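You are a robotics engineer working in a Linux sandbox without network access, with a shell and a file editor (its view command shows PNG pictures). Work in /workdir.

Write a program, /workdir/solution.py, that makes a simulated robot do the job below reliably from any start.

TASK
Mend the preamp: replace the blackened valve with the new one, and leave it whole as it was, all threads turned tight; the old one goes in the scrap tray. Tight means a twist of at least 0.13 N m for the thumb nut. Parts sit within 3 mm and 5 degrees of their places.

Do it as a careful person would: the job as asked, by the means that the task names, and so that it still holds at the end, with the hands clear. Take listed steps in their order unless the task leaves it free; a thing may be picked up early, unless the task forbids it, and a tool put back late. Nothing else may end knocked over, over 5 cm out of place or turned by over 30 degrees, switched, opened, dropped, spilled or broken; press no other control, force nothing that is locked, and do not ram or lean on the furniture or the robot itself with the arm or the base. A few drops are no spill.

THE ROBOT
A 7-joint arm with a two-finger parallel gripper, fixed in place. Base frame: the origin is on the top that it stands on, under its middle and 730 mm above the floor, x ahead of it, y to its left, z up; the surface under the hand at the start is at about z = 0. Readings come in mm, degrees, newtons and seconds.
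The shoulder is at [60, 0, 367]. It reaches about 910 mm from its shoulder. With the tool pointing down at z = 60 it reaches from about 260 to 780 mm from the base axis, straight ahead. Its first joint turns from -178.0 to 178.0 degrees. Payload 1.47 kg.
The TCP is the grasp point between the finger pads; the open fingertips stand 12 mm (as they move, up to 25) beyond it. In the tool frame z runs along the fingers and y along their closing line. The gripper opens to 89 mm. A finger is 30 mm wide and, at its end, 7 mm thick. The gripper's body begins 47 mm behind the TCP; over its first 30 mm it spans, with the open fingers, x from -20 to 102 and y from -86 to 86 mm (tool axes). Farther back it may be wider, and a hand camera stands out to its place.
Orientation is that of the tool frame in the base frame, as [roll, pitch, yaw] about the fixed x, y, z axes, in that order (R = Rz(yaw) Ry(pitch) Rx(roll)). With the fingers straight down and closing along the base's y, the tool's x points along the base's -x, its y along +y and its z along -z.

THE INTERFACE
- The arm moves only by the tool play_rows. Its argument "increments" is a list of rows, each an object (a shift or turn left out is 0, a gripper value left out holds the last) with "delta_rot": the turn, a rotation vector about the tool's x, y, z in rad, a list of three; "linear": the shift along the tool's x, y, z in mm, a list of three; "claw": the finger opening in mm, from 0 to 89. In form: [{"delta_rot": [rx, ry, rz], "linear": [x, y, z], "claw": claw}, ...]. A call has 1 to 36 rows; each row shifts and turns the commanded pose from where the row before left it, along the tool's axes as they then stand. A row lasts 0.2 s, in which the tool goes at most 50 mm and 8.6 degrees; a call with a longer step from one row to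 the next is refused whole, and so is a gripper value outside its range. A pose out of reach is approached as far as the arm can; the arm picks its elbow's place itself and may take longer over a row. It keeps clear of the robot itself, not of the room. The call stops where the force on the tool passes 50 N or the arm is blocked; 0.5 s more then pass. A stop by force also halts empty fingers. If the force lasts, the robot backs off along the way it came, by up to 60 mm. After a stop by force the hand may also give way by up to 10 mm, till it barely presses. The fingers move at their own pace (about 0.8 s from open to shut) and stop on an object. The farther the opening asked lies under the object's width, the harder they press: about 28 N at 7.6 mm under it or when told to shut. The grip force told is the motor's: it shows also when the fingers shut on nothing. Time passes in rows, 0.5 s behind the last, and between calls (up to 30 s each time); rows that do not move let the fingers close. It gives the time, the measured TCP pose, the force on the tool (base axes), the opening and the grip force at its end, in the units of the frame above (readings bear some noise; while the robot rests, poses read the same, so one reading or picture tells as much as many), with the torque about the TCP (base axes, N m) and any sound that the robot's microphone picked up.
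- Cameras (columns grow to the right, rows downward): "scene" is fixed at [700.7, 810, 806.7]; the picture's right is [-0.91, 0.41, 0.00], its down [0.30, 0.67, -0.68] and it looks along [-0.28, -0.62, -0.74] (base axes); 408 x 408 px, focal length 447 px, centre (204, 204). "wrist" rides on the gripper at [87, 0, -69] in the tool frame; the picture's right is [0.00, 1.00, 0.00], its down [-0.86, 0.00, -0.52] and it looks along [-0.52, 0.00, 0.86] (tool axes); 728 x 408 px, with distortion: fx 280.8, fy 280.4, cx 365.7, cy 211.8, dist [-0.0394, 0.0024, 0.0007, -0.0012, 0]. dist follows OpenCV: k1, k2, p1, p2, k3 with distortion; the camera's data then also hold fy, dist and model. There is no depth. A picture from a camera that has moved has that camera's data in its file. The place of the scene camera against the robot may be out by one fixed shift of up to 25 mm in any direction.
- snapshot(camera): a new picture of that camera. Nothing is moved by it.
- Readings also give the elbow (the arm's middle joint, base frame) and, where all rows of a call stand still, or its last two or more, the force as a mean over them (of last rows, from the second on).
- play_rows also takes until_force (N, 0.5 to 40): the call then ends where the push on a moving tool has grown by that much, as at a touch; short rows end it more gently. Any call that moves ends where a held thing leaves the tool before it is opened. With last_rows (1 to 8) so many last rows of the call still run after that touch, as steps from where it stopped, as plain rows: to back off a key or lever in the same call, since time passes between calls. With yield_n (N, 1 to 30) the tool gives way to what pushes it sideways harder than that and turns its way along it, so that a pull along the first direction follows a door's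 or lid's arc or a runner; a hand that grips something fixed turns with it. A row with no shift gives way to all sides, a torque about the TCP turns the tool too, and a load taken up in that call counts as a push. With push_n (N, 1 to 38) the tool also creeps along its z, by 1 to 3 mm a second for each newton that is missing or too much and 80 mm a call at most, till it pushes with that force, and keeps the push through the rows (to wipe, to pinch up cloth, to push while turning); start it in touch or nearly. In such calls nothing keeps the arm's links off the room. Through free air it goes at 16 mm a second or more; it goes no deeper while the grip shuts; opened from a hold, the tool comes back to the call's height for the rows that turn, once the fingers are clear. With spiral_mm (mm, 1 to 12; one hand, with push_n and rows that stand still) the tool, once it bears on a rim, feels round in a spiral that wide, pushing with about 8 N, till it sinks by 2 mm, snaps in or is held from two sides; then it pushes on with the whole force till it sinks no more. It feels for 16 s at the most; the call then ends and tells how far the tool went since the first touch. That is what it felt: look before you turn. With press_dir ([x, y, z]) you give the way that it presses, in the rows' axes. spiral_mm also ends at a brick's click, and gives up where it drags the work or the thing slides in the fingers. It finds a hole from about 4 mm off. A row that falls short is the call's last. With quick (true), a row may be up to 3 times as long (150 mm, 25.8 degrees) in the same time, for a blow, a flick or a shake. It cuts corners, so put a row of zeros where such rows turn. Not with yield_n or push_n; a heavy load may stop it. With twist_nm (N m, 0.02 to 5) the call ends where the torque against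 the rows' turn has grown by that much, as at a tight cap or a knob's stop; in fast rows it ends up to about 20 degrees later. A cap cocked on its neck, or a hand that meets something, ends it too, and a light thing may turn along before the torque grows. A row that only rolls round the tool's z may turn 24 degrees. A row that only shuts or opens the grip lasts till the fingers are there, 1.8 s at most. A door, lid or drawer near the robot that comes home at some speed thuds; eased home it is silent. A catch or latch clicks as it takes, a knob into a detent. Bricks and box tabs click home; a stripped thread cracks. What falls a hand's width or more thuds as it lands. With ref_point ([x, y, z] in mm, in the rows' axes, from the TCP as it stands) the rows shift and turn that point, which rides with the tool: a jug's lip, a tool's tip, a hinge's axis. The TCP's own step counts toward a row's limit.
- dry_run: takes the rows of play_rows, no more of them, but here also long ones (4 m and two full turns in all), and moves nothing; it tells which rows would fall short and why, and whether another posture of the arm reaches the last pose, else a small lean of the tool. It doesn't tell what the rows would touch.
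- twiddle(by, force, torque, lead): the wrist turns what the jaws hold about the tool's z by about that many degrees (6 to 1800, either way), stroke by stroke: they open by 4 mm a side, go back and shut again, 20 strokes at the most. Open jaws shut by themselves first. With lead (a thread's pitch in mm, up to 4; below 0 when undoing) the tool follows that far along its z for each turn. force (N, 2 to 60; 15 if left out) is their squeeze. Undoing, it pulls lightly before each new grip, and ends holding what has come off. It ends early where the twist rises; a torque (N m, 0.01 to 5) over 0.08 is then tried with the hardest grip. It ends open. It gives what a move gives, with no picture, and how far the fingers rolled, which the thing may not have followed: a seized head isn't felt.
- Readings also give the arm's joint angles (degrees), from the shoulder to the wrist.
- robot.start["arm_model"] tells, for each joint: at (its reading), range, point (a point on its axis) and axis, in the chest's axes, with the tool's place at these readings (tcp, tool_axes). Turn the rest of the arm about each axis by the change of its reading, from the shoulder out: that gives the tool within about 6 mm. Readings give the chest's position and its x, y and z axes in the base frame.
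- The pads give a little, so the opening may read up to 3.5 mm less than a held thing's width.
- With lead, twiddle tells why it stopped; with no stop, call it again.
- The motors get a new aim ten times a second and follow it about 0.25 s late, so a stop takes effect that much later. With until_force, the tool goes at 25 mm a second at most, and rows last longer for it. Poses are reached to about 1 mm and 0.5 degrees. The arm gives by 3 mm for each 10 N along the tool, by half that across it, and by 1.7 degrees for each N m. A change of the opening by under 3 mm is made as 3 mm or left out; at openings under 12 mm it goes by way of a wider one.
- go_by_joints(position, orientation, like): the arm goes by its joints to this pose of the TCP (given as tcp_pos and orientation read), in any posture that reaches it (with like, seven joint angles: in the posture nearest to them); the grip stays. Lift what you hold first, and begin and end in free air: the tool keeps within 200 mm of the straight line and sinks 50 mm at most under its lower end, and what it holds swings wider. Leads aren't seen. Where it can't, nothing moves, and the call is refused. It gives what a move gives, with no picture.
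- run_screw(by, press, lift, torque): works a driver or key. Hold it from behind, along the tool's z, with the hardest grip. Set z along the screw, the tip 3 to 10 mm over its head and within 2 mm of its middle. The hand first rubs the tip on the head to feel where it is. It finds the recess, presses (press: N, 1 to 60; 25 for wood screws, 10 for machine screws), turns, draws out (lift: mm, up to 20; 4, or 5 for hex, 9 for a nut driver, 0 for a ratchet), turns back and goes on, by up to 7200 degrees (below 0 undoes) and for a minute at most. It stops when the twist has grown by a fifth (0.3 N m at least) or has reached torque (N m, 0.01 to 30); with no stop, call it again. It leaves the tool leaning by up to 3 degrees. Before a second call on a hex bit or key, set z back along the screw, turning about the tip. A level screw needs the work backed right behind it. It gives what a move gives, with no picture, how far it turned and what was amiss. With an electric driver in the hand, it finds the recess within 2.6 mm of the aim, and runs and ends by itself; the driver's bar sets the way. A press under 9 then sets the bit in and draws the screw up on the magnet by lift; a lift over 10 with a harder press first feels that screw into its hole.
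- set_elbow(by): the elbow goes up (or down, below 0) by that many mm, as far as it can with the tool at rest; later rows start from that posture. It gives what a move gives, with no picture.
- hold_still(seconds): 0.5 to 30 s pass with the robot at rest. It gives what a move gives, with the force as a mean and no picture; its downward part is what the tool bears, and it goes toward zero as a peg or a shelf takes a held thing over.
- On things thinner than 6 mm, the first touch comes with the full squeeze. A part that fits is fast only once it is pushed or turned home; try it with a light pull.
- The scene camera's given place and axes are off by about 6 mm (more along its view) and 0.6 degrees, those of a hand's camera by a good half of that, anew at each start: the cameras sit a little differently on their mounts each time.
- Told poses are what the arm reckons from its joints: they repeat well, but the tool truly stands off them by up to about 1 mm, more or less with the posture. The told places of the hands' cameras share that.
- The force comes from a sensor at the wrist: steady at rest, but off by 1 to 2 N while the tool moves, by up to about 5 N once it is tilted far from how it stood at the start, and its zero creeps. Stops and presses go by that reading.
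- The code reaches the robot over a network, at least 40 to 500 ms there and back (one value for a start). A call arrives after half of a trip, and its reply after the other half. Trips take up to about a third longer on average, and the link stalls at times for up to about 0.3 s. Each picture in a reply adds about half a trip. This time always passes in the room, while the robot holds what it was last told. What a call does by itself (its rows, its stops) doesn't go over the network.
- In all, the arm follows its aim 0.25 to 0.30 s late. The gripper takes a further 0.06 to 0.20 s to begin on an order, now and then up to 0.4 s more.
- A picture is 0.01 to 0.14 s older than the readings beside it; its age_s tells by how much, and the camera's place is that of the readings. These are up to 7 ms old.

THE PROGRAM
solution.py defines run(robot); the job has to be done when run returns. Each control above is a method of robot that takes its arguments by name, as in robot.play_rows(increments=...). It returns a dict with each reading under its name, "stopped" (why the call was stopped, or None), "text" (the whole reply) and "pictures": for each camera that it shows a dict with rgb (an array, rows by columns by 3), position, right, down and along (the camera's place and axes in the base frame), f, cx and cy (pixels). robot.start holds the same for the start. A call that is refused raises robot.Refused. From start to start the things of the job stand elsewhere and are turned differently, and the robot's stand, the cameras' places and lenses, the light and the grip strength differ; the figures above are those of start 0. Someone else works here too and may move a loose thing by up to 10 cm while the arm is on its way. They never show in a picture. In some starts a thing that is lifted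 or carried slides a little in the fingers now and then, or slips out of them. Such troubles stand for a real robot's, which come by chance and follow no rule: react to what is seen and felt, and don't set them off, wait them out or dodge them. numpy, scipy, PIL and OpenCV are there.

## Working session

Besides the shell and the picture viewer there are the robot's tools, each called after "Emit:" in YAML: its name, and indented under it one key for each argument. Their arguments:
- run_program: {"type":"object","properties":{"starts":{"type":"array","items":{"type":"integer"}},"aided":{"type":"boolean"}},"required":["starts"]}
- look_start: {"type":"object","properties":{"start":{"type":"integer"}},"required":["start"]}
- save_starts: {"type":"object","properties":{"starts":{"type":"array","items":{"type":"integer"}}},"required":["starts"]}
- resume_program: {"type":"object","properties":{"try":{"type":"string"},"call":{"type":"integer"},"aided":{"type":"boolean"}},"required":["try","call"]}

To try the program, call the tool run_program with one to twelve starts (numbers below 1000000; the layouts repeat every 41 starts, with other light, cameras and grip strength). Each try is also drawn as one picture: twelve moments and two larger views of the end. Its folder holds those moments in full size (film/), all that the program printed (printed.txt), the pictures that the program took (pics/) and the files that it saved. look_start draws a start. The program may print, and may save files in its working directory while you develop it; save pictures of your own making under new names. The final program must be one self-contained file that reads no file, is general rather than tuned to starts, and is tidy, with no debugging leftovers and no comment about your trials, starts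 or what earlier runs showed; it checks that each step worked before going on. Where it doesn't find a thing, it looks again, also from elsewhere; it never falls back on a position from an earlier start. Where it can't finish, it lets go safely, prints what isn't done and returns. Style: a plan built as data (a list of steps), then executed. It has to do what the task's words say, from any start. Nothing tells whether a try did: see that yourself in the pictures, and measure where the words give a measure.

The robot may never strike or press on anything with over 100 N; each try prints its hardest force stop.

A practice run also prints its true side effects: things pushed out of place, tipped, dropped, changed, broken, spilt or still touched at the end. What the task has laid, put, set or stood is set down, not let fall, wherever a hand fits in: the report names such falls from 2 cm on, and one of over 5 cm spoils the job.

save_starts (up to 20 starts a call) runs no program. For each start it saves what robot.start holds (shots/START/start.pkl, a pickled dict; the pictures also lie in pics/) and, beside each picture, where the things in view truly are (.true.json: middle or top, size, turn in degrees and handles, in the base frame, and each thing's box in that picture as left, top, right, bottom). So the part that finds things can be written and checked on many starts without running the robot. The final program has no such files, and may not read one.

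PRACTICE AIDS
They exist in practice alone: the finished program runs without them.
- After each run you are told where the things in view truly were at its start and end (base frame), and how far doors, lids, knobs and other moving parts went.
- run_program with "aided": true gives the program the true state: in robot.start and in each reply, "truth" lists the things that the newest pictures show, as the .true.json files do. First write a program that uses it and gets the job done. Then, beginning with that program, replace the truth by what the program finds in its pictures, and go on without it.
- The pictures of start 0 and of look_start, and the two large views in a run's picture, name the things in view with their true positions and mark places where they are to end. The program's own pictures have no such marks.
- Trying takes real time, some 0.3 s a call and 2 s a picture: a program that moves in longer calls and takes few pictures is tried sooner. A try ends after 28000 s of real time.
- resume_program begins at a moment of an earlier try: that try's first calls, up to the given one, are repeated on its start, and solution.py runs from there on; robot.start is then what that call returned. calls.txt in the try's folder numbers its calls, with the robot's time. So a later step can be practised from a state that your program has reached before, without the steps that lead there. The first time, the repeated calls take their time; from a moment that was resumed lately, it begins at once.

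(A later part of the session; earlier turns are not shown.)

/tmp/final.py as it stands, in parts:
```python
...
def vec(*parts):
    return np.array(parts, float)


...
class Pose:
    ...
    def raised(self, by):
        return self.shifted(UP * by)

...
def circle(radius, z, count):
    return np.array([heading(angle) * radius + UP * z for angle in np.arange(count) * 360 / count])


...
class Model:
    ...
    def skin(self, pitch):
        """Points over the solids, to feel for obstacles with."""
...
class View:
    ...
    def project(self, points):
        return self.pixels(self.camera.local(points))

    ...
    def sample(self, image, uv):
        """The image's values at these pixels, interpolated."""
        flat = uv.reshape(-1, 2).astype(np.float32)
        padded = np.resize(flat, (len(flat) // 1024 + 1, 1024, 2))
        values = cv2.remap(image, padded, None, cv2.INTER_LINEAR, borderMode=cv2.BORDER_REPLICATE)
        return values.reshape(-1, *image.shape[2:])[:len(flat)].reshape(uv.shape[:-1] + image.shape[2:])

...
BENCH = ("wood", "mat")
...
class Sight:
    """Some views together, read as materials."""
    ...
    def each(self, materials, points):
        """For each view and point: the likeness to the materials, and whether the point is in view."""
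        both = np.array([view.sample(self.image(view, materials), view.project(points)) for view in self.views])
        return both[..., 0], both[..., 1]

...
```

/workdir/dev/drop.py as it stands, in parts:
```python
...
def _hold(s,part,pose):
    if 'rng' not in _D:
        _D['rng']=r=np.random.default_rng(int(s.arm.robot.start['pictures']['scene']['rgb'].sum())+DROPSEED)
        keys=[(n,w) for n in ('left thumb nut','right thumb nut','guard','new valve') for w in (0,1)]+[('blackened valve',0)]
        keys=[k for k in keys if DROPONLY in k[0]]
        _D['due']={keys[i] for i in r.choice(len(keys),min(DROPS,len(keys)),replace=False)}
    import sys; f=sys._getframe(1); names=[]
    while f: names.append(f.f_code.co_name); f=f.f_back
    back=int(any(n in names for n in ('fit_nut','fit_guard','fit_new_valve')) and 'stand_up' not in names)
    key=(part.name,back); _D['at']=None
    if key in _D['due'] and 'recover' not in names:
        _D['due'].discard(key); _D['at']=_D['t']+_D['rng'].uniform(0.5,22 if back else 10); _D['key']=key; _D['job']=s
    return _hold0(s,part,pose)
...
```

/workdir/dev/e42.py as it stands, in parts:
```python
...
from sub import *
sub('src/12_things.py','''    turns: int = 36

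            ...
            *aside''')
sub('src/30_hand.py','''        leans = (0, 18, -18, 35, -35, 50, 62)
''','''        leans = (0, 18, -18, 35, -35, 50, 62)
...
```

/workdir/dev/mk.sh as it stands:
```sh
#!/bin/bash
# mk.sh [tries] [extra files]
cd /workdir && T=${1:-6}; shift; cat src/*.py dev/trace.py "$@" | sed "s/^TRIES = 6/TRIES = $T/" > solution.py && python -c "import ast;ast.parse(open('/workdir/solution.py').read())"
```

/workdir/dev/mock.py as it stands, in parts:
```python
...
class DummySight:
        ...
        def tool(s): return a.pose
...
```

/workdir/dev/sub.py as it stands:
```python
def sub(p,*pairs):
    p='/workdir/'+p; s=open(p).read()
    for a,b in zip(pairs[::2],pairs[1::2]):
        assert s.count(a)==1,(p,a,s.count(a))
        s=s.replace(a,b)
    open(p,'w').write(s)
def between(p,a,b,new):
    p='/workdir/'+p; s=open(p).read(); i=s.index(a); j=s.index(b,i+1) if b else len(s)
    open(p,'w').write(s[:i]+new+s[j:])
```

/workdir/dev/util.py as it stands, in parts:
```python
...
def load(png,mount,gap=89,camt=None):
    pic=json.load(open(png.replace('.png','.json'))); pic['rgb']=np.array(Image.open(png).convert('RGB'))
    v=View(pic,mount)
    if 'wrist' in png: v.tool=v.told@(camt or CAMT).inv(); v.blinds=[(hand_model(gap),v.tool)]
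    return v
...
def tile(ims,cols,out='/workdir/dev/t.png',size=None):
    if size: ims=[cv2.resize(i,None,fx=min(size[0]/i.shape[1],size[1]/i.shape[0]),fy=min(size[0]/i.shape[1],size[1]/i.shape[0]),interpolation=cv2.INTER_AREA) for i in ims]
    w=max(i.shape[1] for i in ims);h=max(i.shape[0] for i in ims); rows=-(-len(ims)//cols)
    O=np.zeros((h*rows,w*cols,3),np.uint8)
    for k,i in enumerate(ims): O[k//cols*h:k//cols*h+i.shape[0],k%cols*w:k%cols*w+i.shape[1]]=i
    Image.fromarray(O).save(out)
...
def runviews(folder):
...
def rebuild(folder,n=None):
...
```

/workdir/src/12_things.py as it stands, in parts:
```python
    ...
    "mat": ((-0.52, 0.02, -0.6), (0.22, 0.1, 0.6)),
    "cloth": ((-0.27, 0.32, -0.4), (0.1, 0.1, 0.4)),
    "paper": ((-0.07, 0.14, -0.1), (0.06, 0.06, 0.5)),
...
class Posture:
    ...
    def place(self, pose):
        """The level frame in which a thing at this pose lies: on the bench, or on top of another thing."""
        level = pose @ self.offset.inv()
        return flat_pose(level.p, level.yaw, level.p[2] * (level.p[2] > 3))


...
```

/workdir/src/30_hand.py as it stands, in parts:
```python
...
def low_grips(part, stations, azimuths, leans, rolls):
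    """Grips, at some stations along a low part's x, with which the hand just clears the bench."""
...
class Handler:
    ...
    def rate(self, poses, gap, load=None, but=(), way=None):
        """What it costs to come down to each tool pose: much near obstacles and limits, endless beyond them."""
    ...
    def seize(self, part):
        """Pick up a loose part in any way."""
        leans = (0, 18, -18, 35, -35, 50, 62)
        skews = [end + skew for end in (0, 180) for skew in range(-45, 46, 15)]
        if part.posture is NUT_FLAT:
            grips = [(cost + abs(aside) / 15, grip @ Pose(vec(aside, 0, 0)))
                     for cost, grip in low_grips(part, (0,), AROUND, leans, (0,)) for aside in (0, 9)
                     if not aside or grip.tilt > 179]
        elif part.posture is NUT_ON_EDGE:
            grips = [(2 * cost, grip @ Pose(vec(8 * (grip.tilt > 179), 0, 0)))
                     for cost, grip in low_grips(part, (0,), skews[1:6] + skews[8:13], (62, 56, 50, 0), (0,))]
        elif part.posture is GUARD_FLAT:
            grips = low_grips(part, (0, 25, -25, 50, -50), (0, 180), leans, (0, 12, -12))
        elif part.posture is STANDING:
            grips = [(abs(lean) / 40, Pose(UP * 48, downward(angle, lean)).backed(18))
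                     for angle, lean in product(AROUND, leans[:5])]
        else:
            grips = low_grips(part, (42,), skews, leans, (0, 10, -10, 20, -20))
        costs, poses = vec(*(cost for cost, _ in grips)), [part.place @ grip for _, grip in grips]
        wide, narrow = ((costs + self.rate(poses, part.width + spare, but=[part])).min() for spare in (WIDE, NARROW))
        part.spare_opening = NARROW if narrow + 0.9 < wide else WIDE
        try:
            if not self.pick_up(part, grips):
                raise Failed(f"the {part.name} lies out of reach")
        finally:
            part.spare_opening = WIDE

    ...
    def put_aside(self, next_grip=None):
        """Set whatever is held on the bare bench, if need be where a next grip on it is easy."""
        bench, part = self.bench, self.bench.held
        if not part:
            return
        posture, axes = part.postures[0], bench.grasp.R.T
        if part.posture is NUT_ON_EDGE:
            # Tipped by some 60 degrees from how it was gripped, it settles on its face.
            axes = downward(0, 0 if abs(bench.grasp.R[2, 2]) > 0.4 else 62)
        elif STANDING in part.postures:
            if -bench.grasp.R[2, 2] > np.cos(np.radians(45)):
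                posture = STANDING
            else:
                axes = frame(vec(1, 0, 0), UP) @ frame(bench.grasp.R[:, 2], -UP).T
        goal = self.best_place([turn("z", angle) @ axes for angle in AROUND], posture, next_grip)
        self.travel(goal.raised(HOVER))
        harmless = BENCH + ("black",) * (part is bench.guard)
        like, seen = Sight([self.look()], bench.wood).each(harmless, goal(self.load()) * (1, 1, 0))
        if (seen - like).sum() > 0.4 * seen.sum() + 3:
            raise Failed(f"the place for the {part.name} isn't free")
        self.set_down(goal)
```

Emit:
run_program:
  starts: [125,126,127,128,129,130,131,132,133,134,135,136]

```text
start 125: the program ran to its end; ended at 1073 s after 532 calls; force stops 0; side effects: none; picture: runs/048_start125/film.png
truly, at the start (base frame, mm): valve preamp middle [518.0, 317.0, 58.0], turned -142.0 degrees; valve guard middle [507.0, 332.0, 100.0], turned -142.0 degrees; valve middle [531.0, 350.0, 61.0], turned -142.0 degrees; valve middle [601.0, 225.0, 15.0], turned -133.0 degrees; thumb nut middle [572.0, 382.0, 112.0], turned -142.0 degrees; thumb nut middle [442.0, 281.0, 112.0], turned -142.0 degrees; blackened valve middle [483.0, 313.0, 61.0], turned -142.0 degrees; scrap tray top [530.0, 71.0, 4.0], turned -135.0 degrees; noise module middle [460.0, -3.0, 26.0], turned -138.0 degrees; modular synth leaflet middle [441.0, -314.0, 133.0], turned -135.0 degrees; modular synth case middle [281.0, -68.0, 22.0], turned -135.0 degrees; scrap tray middle [530.0, 71.0, 13.0], turned -135.0 degrees; preamp leaflet middle [772.0, 26.0, 133.0], turned -135.0 degrees
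truly, at the end (base frame, mm): valve preamp middle [518.0, 318.0, 58.0], turned -142.0 degrees; valve guard middle [506.0, 332.0, 100.0], turned -142.0 degrees; valve middle [531.0, 350.0, 61.0], turned -142.0 degrees; valve middle [483.0, 314.0, 62.0], turned -142.0 degrees; thumb nut middle [572.0, 382.0, 112.0], turned -142.0 degrees; thumb nut middle [442.0, 282.0, 112.0], turned -155.0 degrees; blackened valve middle [528.0, 69.0, 19.0], turned -143.0 degrees; scrap tray top [530.0, 71.0, 4.0], turned -135.0 degrees; valve block middle [751.0, 331.0, 10.0], turned -135.0 degrees; scrap tray middle [530.0, 71.0, 13.0], turned -135.0 degrees; noise module middle [460.0, -3.0, 26.0], turned -138.0 degrees
The preamp is mended.

start 126: the program ran to its end; ended at 886 s after 498 calls; force stops 0; side effects: none; picture: runs/048_start126/film.png
truly, at the start (base frame, mm): valve preamp middle [521.0, 310.0, 58.0], turned -123.0 degrees; valve guard middle [506.0, 320.0, 100.0], turned -123.0 degrees; valve middle [523.0, 345.0, 61.0], turned -123.0 degrees; valve middle [662.0, 189.0, 15.0], turned 52.0 degrees; thumb nut middle [551.0, 389.0, 112.0], turned -123.0 degrees; thumb nut middle [461.0, 252.0, 112.0], turned -123.0 degrees; blackened valve middle [490.0, 295.0, 61.0], turned -123.0 degrees; scrap tray top [566.0, 36.0, 4.0], turned -135.0 degrees
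truly, at the end (base frame, mm): valve preamp middle [520.0, 311.0, 58.0], turned -123.0 degrees; valve guard middle [505.0, 321.0, 100.0], turned -123.0 degrees; valve middle [521.0, 345.0, 61.0], turned -123.0 degrees; valve middle [489.0, 295.0, 61.0], turned -123.0 degrees; thumb nut middle [549.0, 389.0, 112.0], turned -127.0 degrees; thumb nut middle [460.0, 251.0, 112.0], turned -162.0 degrees; blackened valve middle [563.0, 30.0, 19.0], turned 40.0 degrees; scrap tray top [566.0, 36.0, 4.0], turned -135.0 degrees; scrap tray middle [566.0, 36.0, 13.0], turned -135.0 degrees
The preamp is mended.

start 127: the program ran to its end; ended at 789 s after 493 calls; force stops 0; side effects: none; picture: runs/048_start127/film.png
truly, at the start (base frame, mm): valve preamp middle [637.0, 146.0, 58.0], turned -136.0 degrees; valve guard middle [625.0, 159.0, 100.0], turned -136.0 degrees; valve middle [646.0, 180.0, 61.0], turned -136.0 degrees; valve middle [785.0, 377.0, 15.0], turned 101.0 degrees; thumb nut middle [684.0, 216.0, 112.0], turned -136.0 degrees; thumb nut middle [566.0, 103.0, 112.0], turned -136.0 degrees; blackened valve middle [603.0, 139.0, 61.0], turned -136.0 degrees; scrap tray top [430.0, 122.0, 4.0], turned 41.0 degrees; noise module middle [424.0, -38.0, 26.0], turned -138.0 degrees; scrap tray middle [430.0, 122.0, 13.0], turned 41.0 degrees; modular synth case middle [245.0, -104.0, 22.0], turned -135.0 degrees; preamp leaflet middle [734.0, -7.0, 133.0], turned -134.0 degrees
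truly, at the end (base frame, mm): valve preamp middle [637.0, 147.0, 58.0], turned -136.0 degrees; valve guard middle [626.0, 160.0, 100.0], turned -136.0 degrees; valve middle [646.0, 180.0, 61.0], turned -136.0 degrees; valve middle [603.0, 139.0, 61.0], turned -136.0 degrees; thumb nut middle [684.0, 216.0, 112.0], turned -87.0 degrees; thumb nut middle [565.0, 103.0, 112.0], turned -33.0 degrees; blackened valve middle [433.0, 112.0, 19.0], turned -150.0 degrees; scrap tray top [430.0, 122.0, 4.0], turned 41.0 degrees; preamp leaflet middle [734.0, -7.0, 133.0], turned -134.0 degrees; valve block middle [715.0, 296.0, 10.0], turned -135.0 degrees; scrap tray middle [430.0, 122.0, 13.0], turned 41.0 degrees; noise module middle [424.0, -38.0, 26.0], turned -138.0 degrees
The preamp is mended.

start 128: the program ran to its end; ended at 889 s after 536 calls; force stops 0; side effects: none; picture: runs/048_start128/film.png
truly, at the start (base frame, mm): valve preamp middle [612.0, 388.0, 58.0], turned -111.0 degrees; valve guard middle [595.0, 395.0, 100.0], turned -111.0 degrees; valve middle [605.0, 423.0, 61.0], turned -111.0 degrees; valve middle [750.0, 200.0, 15.0], turned -69.0 degrees; thumb nut middle [623.0, 471.0, 112.0], turned -111.0 degrees; thumb nut middle [566.0, 318.0, 112.0], turned -111.0 degrees; blackened valve middle [584.0, 367.0, 61.0], turned -111.0 degrees; scrap tray top [632.0, 142.0, 4.0], turned 33.0 degrees
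truly, at the end (base frame, mm): valve preamp middle [603.0, 386.0, 58.0], turned -111.0 degrees; valve guard middle [586.0, 393.0, 100.0], turned -111.0 degrees; valve middle [597.0, 420.0, 61.0], turned -111.0 degrees; valve middle [576.0, 364.0, 61.0], turned -111.0 degrees; thumb nut middle [615.0, 469.0, 112.0], turned -87.0 degrees; thumb nut middle [557.0, 316.0, 112.0], turned 91.0 degrees; blackened valve middle [625.0, 145.0, 19.0], turned 28.0 degrees; scrap tray top [632.0, 142.0, 4.0], turned 33.0 degrees; valve block middle [822.0, 331.0, 10.0], turned -135.0 degrees; scrap tray middle [632.0, 142.0, 13.0], turned 33.0 degrees
The preamp is mended.

start 129: the program ran to its end; ended at 1130 s after 636 calls; force stops 0; side effects: none; picture: runs/048_start129/film.png
truly, at the start (base frame, mm): valve preamp middle [178.0, 598.0, 58.0], turned -96.0 degrees; valve guard middle [160.0, 600.0, 100.0], turned -96.0 degrees; valve middle [163.0, 630.0, 61.0], turned -96.0 degrees; valve middle [294.0, 655.0, 15.0], turned -91.0 degrees; thumb nut middle [169.0, 682.0, 112.0], turned -96.0 degrees; thumb nut middle [151.0, 519.0, 112.0], turned -96.0 degrees; blackened valve middle [157.0, 570.0, 61.0], turned -96.0 degrees; scrap tray top [220.0, 339.0, 4.0], turned 131.0 degrees; scrap tray middle [220.0, 339.0, 13.0], turned 131.0 degrees; valve block middle [347.0, 565.0, 10.0], turned -90.0 degrees; noise module middle [377.0, 123.0, 26.0], turned -93.0 degrees; preamp leaflet middle [548.0, 435.0, 133.0], turned -80.0 degrees
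truly, at the end (base frame, mm): valve preamp middle [178.0, 598.0, 58.0], turned -96.0 degrees; valve guard middle [160.0, 600.0, 100.0], turned -96.0 degrees; valve middle [163.0, 630.0, 61.0], turned -96.0 degrees; valve middle [156.0, 571.0, 62.0], turned -96.0 degrees; thumb nut middle [169.0, 682.0, 112.0], turned -21.0 degrees; thumb nut middle [151.0, 519.0, 112.0], turned -163.0 degrees; blackened valve middle [220.0, 328.0, 19.0], turned 127.0 degrees; scrap tray top [220.0, 339.0, 4.0], turned 131.0 degrees; valve block middle [347.0, 565.0, 10.0], turned -90.0 degrees; scrap tray middle [220.0, 339.0, 13.0], turned 131.0 degrees
Trying to fit the new valve: the place for the new valve isn't free.
Trying to fit the new valve: the place for the new valve isn't free.
Trying to fit the new valve: the place for the new valve isn't free.
The preamp is mended.

start 130: the program ran to its end; ended at 896 s after 508 calls; force stops 0; side effects: none; picture: runs/048_start130/film.png
truly, at the start (base frame, mm): valve preamp middle [364.0, 92.0, 58.0], turned -115.0 degrees; valve guard middle [348.0, 99.0, 100.0], turned -115.0 degrees; valve middle [361.0, 127.0, 61.0], turned -115.0 degrees; valve middle [508.0, 270.0, 15.0], turned 103.0 degrees; thumb nut middle [383.0, 174.0, 112.0], turned -115.0 degrees; thumb nut middle [314.0, 25.0, 112.0], turned -115.0 degrees; blackened valve middle [335.0, 72.0, 61.0], turned -115.0 degrees; scrap tray top [495.0, -35.0, 4.0], turned -135.0 degrees; scrap tray middle [495.0, -35.0, 13.0], turned -135.0 degrees; noise module middle [424.0, -109.0, 26.0], turned -138.0 degrees
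truly, at the end (base frame, mm): valve preamp middle [364.0, 92.0, 58.0], turned -115.0 degrees; valve guard middle [349.0, 100.0, 100.0], turned -115.0 degrees; valve middle [361.0, 127.0, 61.0], turned -115.0 degrees; valve middle [335.0, 73.0, 61.0], turned -115.0 degrees; thumb nut middle [383.0, 174.0, 112.0], turned -15.0 degrees; thumb nut middle [313.0, 25.0, 112.0], turned 57.0 degrees; blackened valve middle [496.0, -38.0, 19.0], turned -155.0 degrees; scrap tray middle [495.0, -35.0, 13.0], turned -135.0 degrees; noise module middle [424.0, -109.0, 26.0], turned -138.0 degrees; modular synth case middle [245.0, -175.0, 22.0], turned -135.0 degrees
The preamp is mended.

start 131: the program ran to its end; ended at 804 s after 491 calls; force stops 0; side effects: none; picture: runs/048_start131/film.png
truly, at the start (base frame, mm): valve preamp middle [535.0, 299.0, 58.0], turned -143.0 degrees; valve guard middle [524.0, 314.0, 100.0], turned -143.0 degrees; valve middle [548.0, 332.0, 61.0], turned -143.0 degrees; valve middle [669.0, 251.0, 15.0], turned 26.0 degrees; thumb nut middle [589.0, 363.0, 112.0], turned -143.0 degrees; thumb nut middle [458.0, 264.0, 112.0], turned -143.0 degrees; blackened valve middle [500.0, 295.0, 61.0], turned -143.0 degrees; scrap tray top [566.0, 36.0, 4.0], turned -135.0 degrees; noise module middle [495.0, -38.0, 26.0], turned -138.0 degrees; scrap tray middle [566.0, 36.0, 13.0], turned -135.0 degrees; modular synth case middle [316.0, -104.0, 22.0], turned -135.0 degrees; preamp leaflet middle [807.0, -1.0, 133.0], turned -133.0 degrees; modular synth leaflet middle [477.0, -349.0, 133.0], turned -135.0 degrees
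truly, at the end (base frame, mm): valve preamp middle [535.0, 299.0, 58.0], turned -143.0 degrees; valve guard middle [525.0, 314.0, 100.0], turned -143.0 degrees; valve middle [548.0, 332.0, 61.0], turned -143.0 degrees; valve middle [500.0, 296.0, 61.0], turned -143.0 degrees; thumb nut middle [589.0, 363.0, 112.0], turned -142.0 degrees; thumb nut middle [458.0, 264.0, 112.0], turned -165.0 degrees; blackened valve middle [566.0, 41.0, 19.0], turned -124.0 degrees; scrap tray top [566.0, 36.0, 4.0], turned -135.0 degrees; valve block middle [786.0, 296.0, 10.0], turned -135.0 degrees; scrap tray middle [566.0, 36.0, 13.0], turned -135.0 degrees
The preamp is mended.

start 132: the program ran to its end; ended at 901 s after 495 calls; force stops 0; side effects: none; picture: runs/048_start132/film.png
truly, at the start (base frame, mm): valve preamp middle [604.0, 361.0, 58.0], turned -90.0 degrees; valve guard middle [586.0, 361.0, 100.0], turned -90.0 degrees; valve middle [586.0, 391.0, 61.0], turned -90.0 degrees; valve middle [388.0, 231.0, 15.0], turned 149.0 degrees; thumb nut middle [586.0, 443.0, 112.0], turned -90.0 degrees; thumb nut middle [586.0, 279.0, 112.0], turned -90.0 degrees; blackened valve middle [586.0, 331.0, 61.0], turned -90.0 degrees; scrap tray top [467.0, 86.0, 4.0], turned 30.0 degrees; scrap tray middle [467.0, 86.0, 13.0], turned 30.0 degrees; noise module middle [460.0, -73.0, 26.0], turned -138.0 degrees
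truly, at the end (base frame, mm): valve preamp middle [604.0, 361.0, 58.0], turned -90.0 degrees; valve guard middle [586.0, 360.0, 100.0], turned -90.0 degrees; valve middle [586.0, 391.0, 61.0], turned -90.0 degrees; valve middle [585.0, 331.0, 61.0], turned -90.0 degrees; thumb nut middle [586.0, 443.0, 112.0], turned -29.0 degrees; thumb nut middle [586.0, 279.0, 112.0], turned 170.0 degrees; blackened valve middle [466.0, 94.0, 19.0], turned -161.0 degrees; scrap tray top [467.0, 86.0, 4.0], turned 30.0 degrees; valve block middle [751.0, 261.0, 10.0], turned -135.0 degrees; scrap tray middle [467.0, 86.0, 13.0], turned 30.0 degrees
The preamp is mended.

start 133: the program ran to its end; ended at 920 s after 512 calls; force stops 0; side effects: none; picture: runs/048_start133/film.png
truly, at the start (base frame, mm): valve preamp middle [129.0, 612.0, 58.0], turned -82.0 degrees; valve guard middle [111.0, 609.0, 100.0], turned -82.0 degrees; valve middle [107.0, 639.0, 61.0], turned -82.0 degrees; valve middle [282.0, 747.0, 15.0], turned -141.0 degrees; thumb nut middle [99.0, 690.0, 112.0], turned -82.0 degrees; thumb nut middle [123.0, 528.0, 112.0], turned -82.0 degrees; blackened valve middle [115.0, 579.0, 61.0], turned -82.0 degrees; scrap tray top [206.0, 401.0, 4.0], turned -45.0 degrees
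truly, at the end (base frame, mm): valve preamp middle [129.0, 611.0, 58.0], turned -82.0 degrees; valve guard middle [111.0, 608.0, 100.0], turned -82.0 degrees; valve middle [107.0, 639.0, 61.0], turned -82.0 degrees; valve middle [115.0, 579.0, 62.0], turned -82.0 degrees; thumb nut middle [99.0, 690.0, 112.0], turned -92.0 degrees; thumb nut middle [123.0, 528.0, 112.0], turned -58.0 degrees; blackened valve middle [192.0, 413.0, 19.0], turned -44.0 degrees; scrap tray top [206.0, 401.0, 4.0], turned -45.0 degrees; valve block middle [347.0, 665.0, 10.0], turned -90.0 degrees; scrap tray middle [206.0, 401.0, 13.0], turned -45.0 degrees
The preamp is mended.

start 134: the program ran to its end; ended at 1064 s after 653 calls; force stops 0; side effects: none; picture: runs/048_start134/film.png
truly, at the start (base frame, mm): valve preamp middle [495.0, 325.0, 58.0], turned -136.0 degrees; valve guard middle [483.0, 338.0, 100.0], turned -136.0 degrees; valve middle [504.0, 359.0, 61.0], turned -136.0 degrees; valve middle [620.0, 264.0, 15.0], turned -55.0 degrees; thumb nut middle [541.0, 395.0, 112.0], turned -136.0 degrees; thumb nut middle [424.0, 280.0, 112.0], turned -136.0 degrees; blackened valve middle [461.0, 317.0, 61.0], turned -136.0 degrees; scrap tray top [586.0, 104.0, 4.0], turned -91.0 degrees
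truly, at the end (base frame, mm): valve preamp middle [495.0, 325.0, 58.0], turned -136.0 degrees; valve guard middle [483.0, 338.0, 100.0], turned -136.0 degrees; valve middle [504.0, 359.0, 61.0], turned -136.0 degrees; valve middle [461.0, 317.0, 61.0], turned -136.0 degrees; thumb nut middle [541.0, 395.0, 112.0], turned -18.0 degrees; thumb nut middle [424.0, 280.0, 112.0], turned -136.0 degrees; blackened valve middle [593.0, 105.0, 19.0], turned 27.0 degrees; scrap tray top [586.0, 104.0, 4.0], turned -91.0 degrees; scrap tray middle [586.0, 104.0, 13.0], turned -91.0 degrees; valve block middle [786.0, 296.0, 10.0], turned -135.0 degrees
Trying to put the guard back: the guard slipped out of the jaws.
Trying to put the guard back: the jaws missed the guard.
Trying to put the guard back: the jaws missed the guard.
Trying to put the guard back: the jaws missed the guard.
Trying to put the guard back: the jaws missed the guard.
Trying to screw on the left thumb nut: the left thumb nut slipped out of the jaws.
The preamp is mended.

start 135: the program ran to its end; ended at 927 s after 505 calls; force stops 0; side effects: none; picture: runs/048_start135/film.png
truly, at the start (base frame, mm): valve preamp middle [559.0, 398.0, 58.0], turned 171.0 degrees; valve guard middle [562.0, 416.0, 100.0], turned 171.0 degrees; valve middle [592.0, 411.0, 61.0], turned 171.0 degrees; valve middle [705.0, 211.0, 15.0], turned 91.0 degrees; thumb nut middle [643.0, 403.0, 112.0], turned 171.0 degrees; thumb nut middle [481.0, 429.0, 112.0], turned 171.0 degrees; blackened valve middle [533.0, 421.0, 61.0], turned 171.0 degrees; scrap tray top [517.0, 161.0, 4.0], turned -135.0 degrees; noise module middle [460.0, -3.0, 26.0], turned -138.0 degrees; scrap tray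 middle [517.0, 161.0, 13.0], turned -135.0 degrees; modular synth case middle [281.0, -68.0, 22.0], turned -135.0 degrees; preamp leaflet middle [774.0, 58.0, 133.0], turned -134.0 degrees; modular synth leaflet middle [441.0, -314.0, 133.0], turned -135.0 degrees
truly, at the end (base frame, mm): valve preamp middle [559.0, 398.0, 58.0], turned 171.0 degrees; valve guard middle [563.0, 415.0, 100.0], turned 171.0 degrees; valve middle [592.0, 411.0, 61.0], turned 171.0 degrees; valve middle [532.0, 420.0, 62.0], turned 171.0 degrees; thumb nut middle [643.0, 403.0, 112.0], turned 122.0 degrees; thumb nut middle [481.0, 428.0, 112.0], turned -84.0 degrees; blackened valve middle [519.0, 161.0, 19.0], turned -121.0 degrees; scrap tray top [517.0, 161.0, 4.0], turned -135.0 degrees; valve block middle [751.0, 331.0, 10.0], turned -135.0 degrees; scrap tray middle [517.0, 161.0, 13.0], turned -135.0 degrees
The preamp is mended.

start 136: the program ran to its end; ended at 805 s after 502 calls; force stops 0; side effects: none; picture: runs/048_start136/film.png
truly, at the start (base frame, mm): valve preamp middle [569.0, -268.0, 58.0], turned 120.0 degrees; valve guard middle [584.0, -259.0, 100.0], turned 120.0 degrees; valve middle [599.0, -285.0, 61.0], turned 120.0 degrees; valve middle [659.0, -99.0, 15.0], turned -93.0 degrees; thumb nut middle [625.0, -330.0, 112.0], turned 120.0 degrees; thumb nut middle [543.0, -188.0, 112.0], turned 120.0 degrees; blackened valve middle [569.0, -233.0, 61.0], turned 120.0 degrees; scrap tray top [375.0, -325.0, 4.0], turned 180.0 degrees; noise module middle [273.0, -327.0, 26.0], turned 177.0 degrees; scrap tray middle [375.0, -325.0, 13.0], turned 180.0 degrees; modular synth case middle [100.0, -247.0, 22.0], turned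 180.0 degrees; preamp leaflet middle [542.0, -514.0, 133.0], turned -179.0 degrees
truly, at the end (base frame, mm): valve preamp middle [569.0, -268.0, 58.0], turned 120.0 degrees; valve guard middle [585.0, -259.0, 100.0], turned 120.0 degrees; valve middle [599.0, -285.0, 61.0], turned 120.0 degrees; valve middle [569.0, -233.0, 62.0], turned 120.0 degrees; thumb nut middle [625.0, -330.0, 112.0], turned -22.0 degrees; thumb nut middle [543.0, -188.0, 112.0], turned -120.0 degrees; blackened valve middle [382.0, -331.0, 19.0], turned -12.0 degrees; scrap tray top [375.0, -325.0, 4.0], turned 180.0 degrees; preamp leaflet middle [542.0, -514.0, 133.0], turned -179.0 degrees; valve block middle [715.0, -297.0, 10.0], turned 180.0 degrees; scrap tray middle [375.0, -325.0, 13.0], turned 180.0 degrees; noise module middle [273.0, -327.0, 26.0], turned 177.0 degrees
The preamp is mended.
```

```bash
cd /workdir && W=150 dev/ctx 048 129 "isn't free" 8 0 1; W=150 dev/ctx 048 129 "isn't free" 4 0 2;  W=150 dev/ctx 048 129 "isn't free" 4 0 3; echo; awk '/== put the guard back/{f=1} /== screw on the left/{f=0} f' runs/048_start134/trace.txt | grep "seen guard\|FAILED\|shut_on\|hold \|come_down {" | sed "s/{'until_force': \([0-9.]*\)}/uf\1/" | cut -c1-150
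```

```text
#212 385.50 grip<shut_on<close_on [277.2,650.1,27.9] az -0.60 q7 72 F [0.2,0.4,0.3] Mz 0.00 gap 27.20 
 hold [41.28 0. 13.43] [-15.09 86.64 164.88]
#213 386.60 pick_up<seize<fetch [276.8,649.9,37.4] az -0.60 q7 72 F [0.1,0.4,-0.3] Mz 0.00 gap 27.20 
#214 387.70 pick_up<seize<fetch [277.1,650.6,73.2] az -0.60 q7 72 F [0.4,0.5,-0.3] Mz 0.00 gap 27.20 
#215 392.30 travel<put_aside<fetch [276.8,648.8,179.2] az -0.60 q7 72 F [0.4,0.2,-0.5] Mz -0.01 gap 27.20 
#216 395.00 swing<travel<put_aside [373.8,251.1,180.3] az -74.70 q7 108 F [0.3,0.1,-0.1] Mz 0.00 gap 27.20 
#217 399.90 touch<touch<travel uf10 [374.2,251.3,75.8] az -75.20 q7 104 F [0.4,0.3,-0.2] Mz 0.00 gap 27.20 
#219 look
 FAILED the place for the new valve isn't free
#256 467.30 travel<put_aside<fetch [321.9,266.8,180.2] az 60.40 q7 -10 F [1.5,0.5,0.1] Mz -0.05 gap 27.20 
#257 470.30 swing<travel<put_aside [373.2,379.1,179.9] az -75.00 q7 92 F [-0.5,-0.5,0.2] Mz -0.04 gap 27.20 
#258 475.20 touch<touch<travel uf10 [373.2,378.8,76.0] az -74.80 q7 77 F [-0.4,-0.5,-0.3] Mz -0.05 gap 27.20 
#260 look
 FAILED the place for the new valve isn't free
#297 543.40 travel<put_aside<fetch [304.2,244.6,180.5] az 75.50 q7 -19 F [0.6,0.5,-0.8] Mz -0.03 gap 27.20 
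#298 546.30 swing<travel<put_aside [373.6,288.8,180.3] az -75.10 q7 81 F [-0.5,-1.3,-0.1] Mz -0.05 gap 27.20 
#299 551.30 touch<touch<travel uf10 [373.5,289.0,76.1] az -75.00 q7 61 F [-0.2,-0.5,0.2] Mz -0.02 gap 27.20 
#301 look
 FAILED the place for the new valve isn't free

   seen guard True [395.41 180.72  10.29] 150.38 
#292 476.00 touch<touch<come_down uf6 [395.8, 180.8, 25.7] az -29.80 q7 59 F [0.1, -0.2, 0.1] Mz -0.01 gap 60.50  
#293 477.70 grip<shut_on<close_on  [395.7, 180.5, 25.6] az -29.90 q7 59 F [-0.2, -0.7, 1.9] Mz 0.01 gap 44.00  
   hold [-0.39 -0.   15.31] [180.     0.14 179.72]
   FAILED the arm was stopped on its way: stopped in row 1: the held thing left the tool; the commanded pose is now the measured one
   FAILED the guard slipped out of the jaws
   seen guard True [393.06 183.2    9.63] 152.12 
   seen guard True [365.46  88.     9.88] 153.90 
   seen guard True [365.87  88.27  10.33] 153.99 
   seen guard True [366.15  88.16  11.02] 154.02 
#326 527.10 touch<touch<come_down uf6 [367.8, 90.5, 31.3] az -26.00 q7 67 F [-0.1, -0.2, 0.1] Mz -0.02 gap 59.90  
#327 528.70 grip<shut_on<close_on  [368.8, 91.8, 34.6] az -26.00 q7 66 F [-0.5, 0.7, 8.1] Mz -0.01 gap 0.00  
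   FAILED the jaws missed the guard
   seen guard True [355.19  68.58   9.56] 153.63 
   seen guard True [355.56  67.92  10.49] 153.58 
#349 565.10 touch<touch<come_down uf6 [335.0, 81.5, 31.7] az 153.70 q7 -110 F [0.0, -0.4, -0.2] Mz -0.02 gap 59.90  
#350 566.60 grip<shut_on<close_on  [337.8, 84.1, 34.9] az 153.90 q7 -110 F [1.0, 3.1, 7.2] Mz 0.03 gap 0.00  
   FAILED the jaws missed the guard
   seen guard True [354.06  60.75   9.94] 157.23 
   seen guard True [355.09  60.12  11.1 ] 157.37 
#372 604.70 touch<touch<come_down uf6 [334.6, 72.0, 34.5] az -18.80 q7 130 F [-0.3, -0.6, -0.2] Mz 0.02 gap 59.60  
#373 606.30 grip<shut_on<close_on  [335.7, 76.0, 37.4] az -18.70 q7 130 F [0.0, 6.3, 7.3] Mz -0.06 gap 0.00  
   FAILED the jaws missed the guard
   seen guard True [355.71  51.05  10.2 ] 175.48 
   seen guard True [355.43  49.83  10.08] 175.75 
#395 642.10 touch<touch<come_down uf6 [405.2, 49.8, 31.2] az -4.20 q7 49 F [-0.2, -0.5, -0.1] Mz -0.01 gap 59.60  
#396 643.70 grip<shut_on<close_on  [408.5, 51.9, 35.0] az -4.00 q7 48 F [1.0, 3.5, 7.4] Mz -0.09 gap 0.00  
   FAILED the jaws missed the guard
   seen guard True [353.54  62.88   9.72] 145.34 
   seen guard True [353.89  61.86  10.66] 145.53 
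#418 680.90 touch<touch<come_down uf6 [333.7, 74.9, 29.5] az -34.40 q7 161 F [-0.1, 0.1, -0.1] Mz -0.01 gap 59.60  
#419 682.60 grip<shut_on<close_on  [333.6, 75.0, 29.6] az -34.40 q7 161 F [-0.2, -0.2, 0.9] Mz 0.02 gap 44.00  
   hold [17.13 -0.   25.48] [-179.97   17.93 -179.9 ]
   seen guard True [684.24 233.86  10.39] 134.89 
#438 715.90 touch<touch<come_down uf6 [683.9, 234.3, 25.6] az -45.10 q7 66 F [-0.2, -0.1, 0.1] Mz -0.01 gap 59.60  
#439 717.60 grip<shut_on<close_on  [683.7, 234.5, 25.5] az -45.10 q7 65 F [-0.5, -0.4, -0.1] Mz -0.03 gap 44.00  
   hold [ 0.84 -0.   15.11] [-180.      0.07 -179.99]
```

```bash
cd /workdir/dev && cat > t8.py <<'E'
from util import *
V=runviews('/workdir/runs/048_start129'); ims=[]
for n in (219,260,301):
    v=V[n]; goal=v.tool.raised(-45); load=v.grasp(v.held.skin(15)); pts=goal(load)*(1,1,0)
    like,seen=Sight([v],v.r['wood']).each(BENCH,pts); print(like.sum(),seen.sum(),len(pts))
    im=np.clip(v.rgb*1.3,0,255).astype(np.uint8).copy()
    for u,l,s in zip(v.project(pts),like[0],seen[0]):
        if s>0.5: cv2.circle(im,tuple(u.astype(int)),1,(0,255,0) if l>0.5 else (255,0,0),-1)
    ims.append(im)
V=runviews('/workdir/runs/048_start134')
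for n in (324,347,370): ims.append(np.clip(V[n].rgb*1.3,0,255).astype(np.uint8))
tile(ims,2)
E
python3 t8.py; awk '/#30[0-9] /{f=1} /#329 /{f=0} f' ../runs/048_start134/trace.txt | tail -32| sed "s/{'until_force': \([0-9.]*\)}/uf\1/" | cut -c1-150
```

```text
5.3476834 24.07013 72
15.051691 48.0 72
24.396418 48.0 72
   fit 214 match 0.27 moved [0.22 0.24 0.11] [ 0.01 -0.02 -0.25]
   fit 214 match 0.23 moved [0.5  1.16 0.04] [ 0.01 -0.02 -1.32]
   fit 214 match 0.27 moved [0.22 0.24 0.11] [ 0.01 -0.02 -0.25]
   best(13) 214 match 0.89 moved [ 5.65 -4.4  -0.24] [-0.02 -0.02 -2.52]
   fit 214 match 0.99 moved [0.01 0.05 0.02] [-0.02 -0.03 -0.08]
   fit 214 match 0.88 moved [-0.04 -0.05 -0.07] [ 0.   -0.02  0.04]
   fit 214 match 0.90 moved [-0.06 -0.02 -0.04] [-0.02 -0.04 -0.02]
   fit 214 match 0.88 moved [-0.04 -0.05 -0.07] [ 0.   -0.02  0.04]
   seen guard True [365.46  88.     9.88] 153.90 
#317 511.80 travel<inspect<approach  [392.5, 183.0, 180.8] az -27.80 q7 56 F [0.1, 0.1, -0.3] Mz -0.01 gap 59.90  
#318 513.70 swing<travel<inspect  [365.5, 88.0, 214.5] az -27.80 q7 44 F [-0.2, 0.0, 0.0] Mz -0.01 gap 59.90  
#320 look
   best(1) 214 match 0.97 moved [0.41 0.26 0.23] [0.   0.06 0.1 ]
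   fit 214 match 0.75 moved [-0.07  0.04  0.07] [0.   0.02 0.05]
   fit 214 match 0.79 moved [-0.05 -0.03  0.35] [ 0.    0.02 -0.02]
   fit 214 match 0.75 moved [-0.07  0.04  0.07] [0.   0.02 0.05]
   fit 214 match 0.79 moved [-0.05 -0.03  0.35] [ 0.    0.02 -0.02]
   seen guard True [365.87  88.27  10.33] 153.99 
#321 517.90 swing<travel<approach  [371.4, 99.1, 179.9] az -26.00 q7 56 F [-0.2, -0.2, -0.1] Mz -0.01 gap 59.90  
#322 522.70 touch<touch<travel uf10 [371.6, 99.2, 76.0] az -26.00 q7 64 F [0.0, -0.1, -0.1] Mz -0.01 gap 59.90  
#324 look
   best(1) 214 match 0.97 moved [ 0.27 -0.1   0.92] [0.05 0.14 0.02]
   fit 214 match 0.81 moved [ 0.1  -0.04  0.17] [0.06 0.04 0.08]
   fit 214 match 0.87 moved [-0.07  0.03 -0.07] [ 0.05  0.02 -0.02]
   fit 214 match 0.81 moved [ 0.1  -0.04  0.17] [0.06 0.04 0.08]
   fit 214 match 0.87 moved [-0.07  0.03 -0.07] [ 0.05  0.02 -0.02]
   seen guard True [366.15  88.16  11.02] 154.02 
#325 524.80 come_down<close_on<pick_up  [370.6, 96.7, 63.5] az -26.00 q7 64 F [0.0, -0.2, 0.1] Mz -0.01 gap 59.90  
#326 527.10 touch<touch<come_down uf6 [367.8, 90.5, 31.3] az -26.00 q7 67 F [-0.1, -0.2, 0.1] Mz -0.02 gap 59.90  
#327 528.70 grip<shut_on<close_on  [368.8, 91.8, 34.6] az -26.00 q7 66 F [-0.5, 0.7, 8.1] Mz -0.01 gap 0.00  
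   FAILED the jaws missed the guard
#328 530.30 grip<get_clear<recover  [368.4, 91.6, 34.7] az -26.00 q7 66 F [-0.1, -0.4, 0.0] Mz -0.02 gap 30.00  
```

View /workdir/dev/t.png

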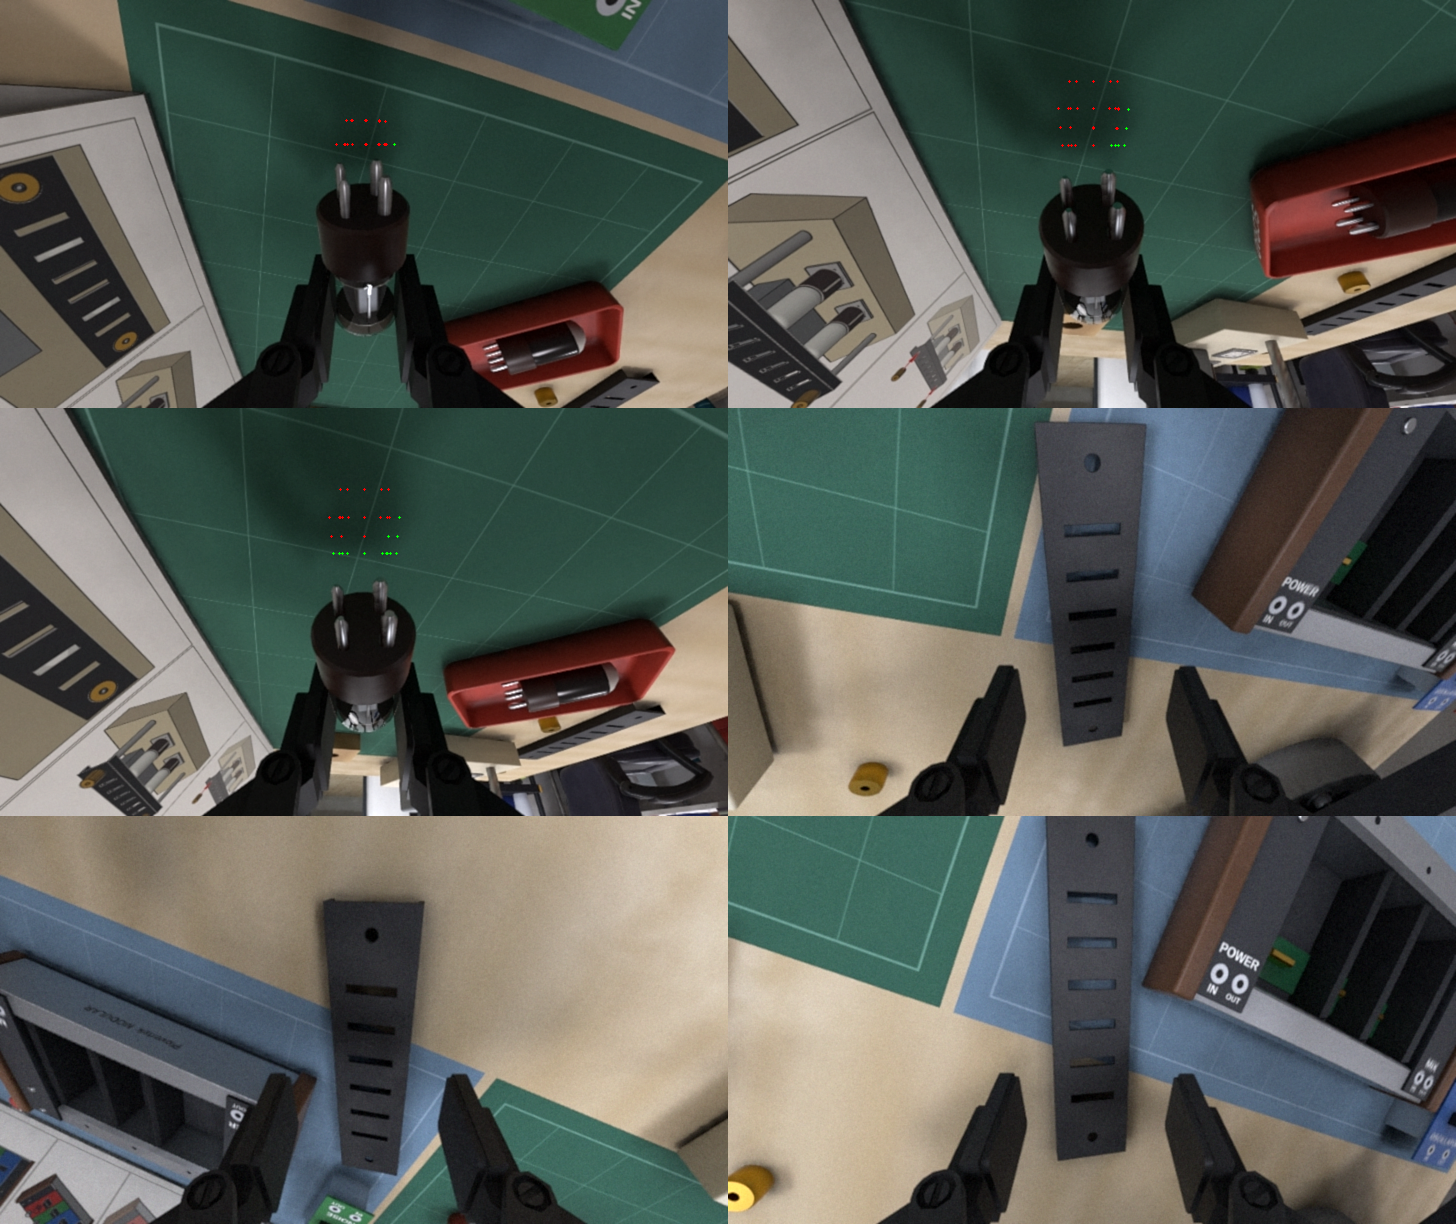

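```bash
cd /workdir/dev && cat > t8.py <<'E'
from util import *
import re
rows=[]
for d in sorted(glob.glob('/workdir/runs/04[14578]_start*')):
    if not os.path.isdir(d): continue
    L=open(d+'/trace.txt').read().split('\n'); ns=[]
    for i,l in enumerate(L):
        m=re.match(r'#(\d+) look',l)
        if m and 'put_aside' in L[i-1] or m and 'travel' in L[i-1] and 'put_aside' in L[i-2]: ns.append(int(m[1]))
    R={r['n']:k for k,r in enumerate(pickle.load(open(d+'/views.pkl','rb')))}
    V=runviews(d)
    for n in ns:
        v=V[n]
        if not v.held: continue
        goal=v.tool.raised(-45); pts=goal(v.grasp(v.held.skin(15)))*(1,1,0)
        like,seen=Sight([v],v.r['wood']).each(BENCH,pts); h=v.sample(v.hues,v.project(pts))-v.r['wood']
        rows.append((d[-12:],n,v.r['held'],h,like[0],seen[0]))
pickle.dump(rows,open('free.pkl','wb'))
E
python3 t8.py; cat > t9.py <<'E'
from util import *
rows=pickle.load(open('free.pkl','rb')); print(len(rows))
for r in sorted(rows,key=lambda r:-(r[5]-r[4]).sum()/(r[5].sum()+7.5))[:22]:
    bad=(r[5]>.9)&(r[4]<.5); print(r[:3],round((r[5]-r[4]).sum()),round(r[5].sum()),np.median(r[3][bad],0) if bad.any() else '',r[3][bad].min(0)[2] if bad.any() else '')
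E
python3 t9.py
```

```text
245
('045_start107', 319, 'guard') 16 16 [-0.07  0.14 -2.  ] -2.1475207374626537
('045_start107', 338, 'guard') 16 16 [-0.08  0.14 -1.9 ] -2.004190563901436
('045_start107', 356, 'guard') 16 16 [-0.07  0.18 -1.73] -2.1796965075789574
('045_start107', 375, 'guard') 16 16 [-0.07  0.14 -1.8 ] -1.8659927903739542
('045_start107', 393, 'guard') 16 16 [-0.08  0.17 -1.37] -1.8156480787862028
('045_start107', 399, 'guard') 16 16 [-0.08  0.17 -1.28] -1.7442674635518278
('048_start129', 260, 'new valve') 33 48 [-0.58 -0.03 -1.3 ] -1.3698878861380468
('048_start129', 219, 'new valve') 19 24 [-0.59 -0.01 -1.3 ] -1.4117766483778915
('048_start129', 301, 'new valve') 24 48 [-0.57 -0.02 -1.26] -1.325477639763677
('048_start129', 342, 'new valve') 21 48 [-0.56 -0.02 -1.18] -1.2680326124425552
('047_start117', 225, 'new valve') 7 24 [ 0.02 -0.08 -0.19] -0.363130747272268
('/041_start33', 221, 'new valve') 7 24 [ 0.02 -0.07 -0.29] -0.30637322926447386
('045_start104', 249, 'new valve') 16 68 [-0.6  -0.03 -1.11] -1.14319053774335
('/041_start37', 83, 'left thumb nut') 5 16 [ 0.01 -0.08 -0.27] -0.3170450379727292
('048_start131', 243, 'new valve') 15 72 [ 0.01 -0.07  0.09] 0.08486413003754745
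('048_start131', 83, 'left thumb nut') 4 16 [ 0.02 -0.06 -0.38] -0.3846383189980971
('048_start136', 217, 'new valve') 5 21 [ 0.   -0.08 -0.15] -0.2107679358383372
('045_start100', 83, 'left thumb nut') 4 16 [ 0.02 -0.08 -0.23] -0.23179639155132392
('045_start100', 235, 'new valve') 2 8 [-0.05  0.09 -0.31] -0.3131651654260832
('047_start119', 83, 'left thumb nut') 4 16 [ 0.02 -0.07 -0.29] -0.34365532826431533
('/041_start30', 142, 'right thumb nut') 4 16 [ 0.03 -0.07 -0.28] -0.33701042930305114
('048_start134', 83, 'left thumb nut') 4 16 [ 0.02 -0.07 -0.4 ] -0.4299533973696059
```

```bash
cd /workdir && python3 - <<'E'
import sys; sys.path.insert(0,'dev')
from sub import sub
sub('src/12_things.py',
'''    "cloth": (''','''    "shaded mat": ((-0.55, 0.0, -1.3), (0.22, 0.1, 0.7)),
    "cloth": (''')
sub('src/30_hand.py',
'''        harmless = BENCH + ("black",) * (part is bench.guard)
''','''        harmless = (*BENCH, "shaded mat") + ("black",) * (part is bench.guard)
''','''> 0.4 * seen.sum() + 3:''','''> 0.5 * seen.sum() + 3:''',
'''low_grips(part, (0, 25, -25, 50, -50), (0, 180), leans, (0, 12, -12))''','''low_grips(part, (0, 25, -25, 45, -45, 65, -65), (0, 180), leans, (0,))''')
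E
dev/mk.sh 6; cd dev; cat > t4.py <<'E'
from util import *
for n in (320,347,370,393):
    J=rebuild('048_start134',n); b=J.bench; part=b.guard
    def pick(part,grips,*a):
        poses=[part.place@g for _,g in grips]; c=vec(*(c for c,_ in grips))+J.rate(poses,part.opening,but=[part]); print(np.isfinite(c).sum(),np.sort(c)[:4],grips[c.argmin()][1].p,180-grips[c.argmin()][1].tilt,part.opening)
        return True
    J.pick_up=pick; J.seize(part)
E
python3 t4.py
```

```text
25 [1.53 1.89 2.18 2.19] [23.93  0.   29.43] 17.99999999999997 60.0
18 [2.18 2.27 2.37 2.45] [46.07 -0.   29.43] 17.99999999999997 60.0
9 [2.89 3.3  3.44 3.47] [45.    0.   25.94] 0.0 60.0
1 [5.62  inf  inf  inf] [-63.93  -0.    29.43] 17.99999999999997 60.0
```

```bash
cd /workdir && sed -i "s/keys=\[k for k in keys if DROPONLY in k\[0\]\]/keys=[k for k in keys if any(o in k[0] for o in DROPONLY.split(','))]/; s/^DROPS,DROPSEED,DROPONLY=.*/DROPS,DROPSEED,DROPONLY=2,3,'guard,valve'/" dev/drop.py && dev/mk.sh 6 dev/drop.py
```

```text
(no output)
```

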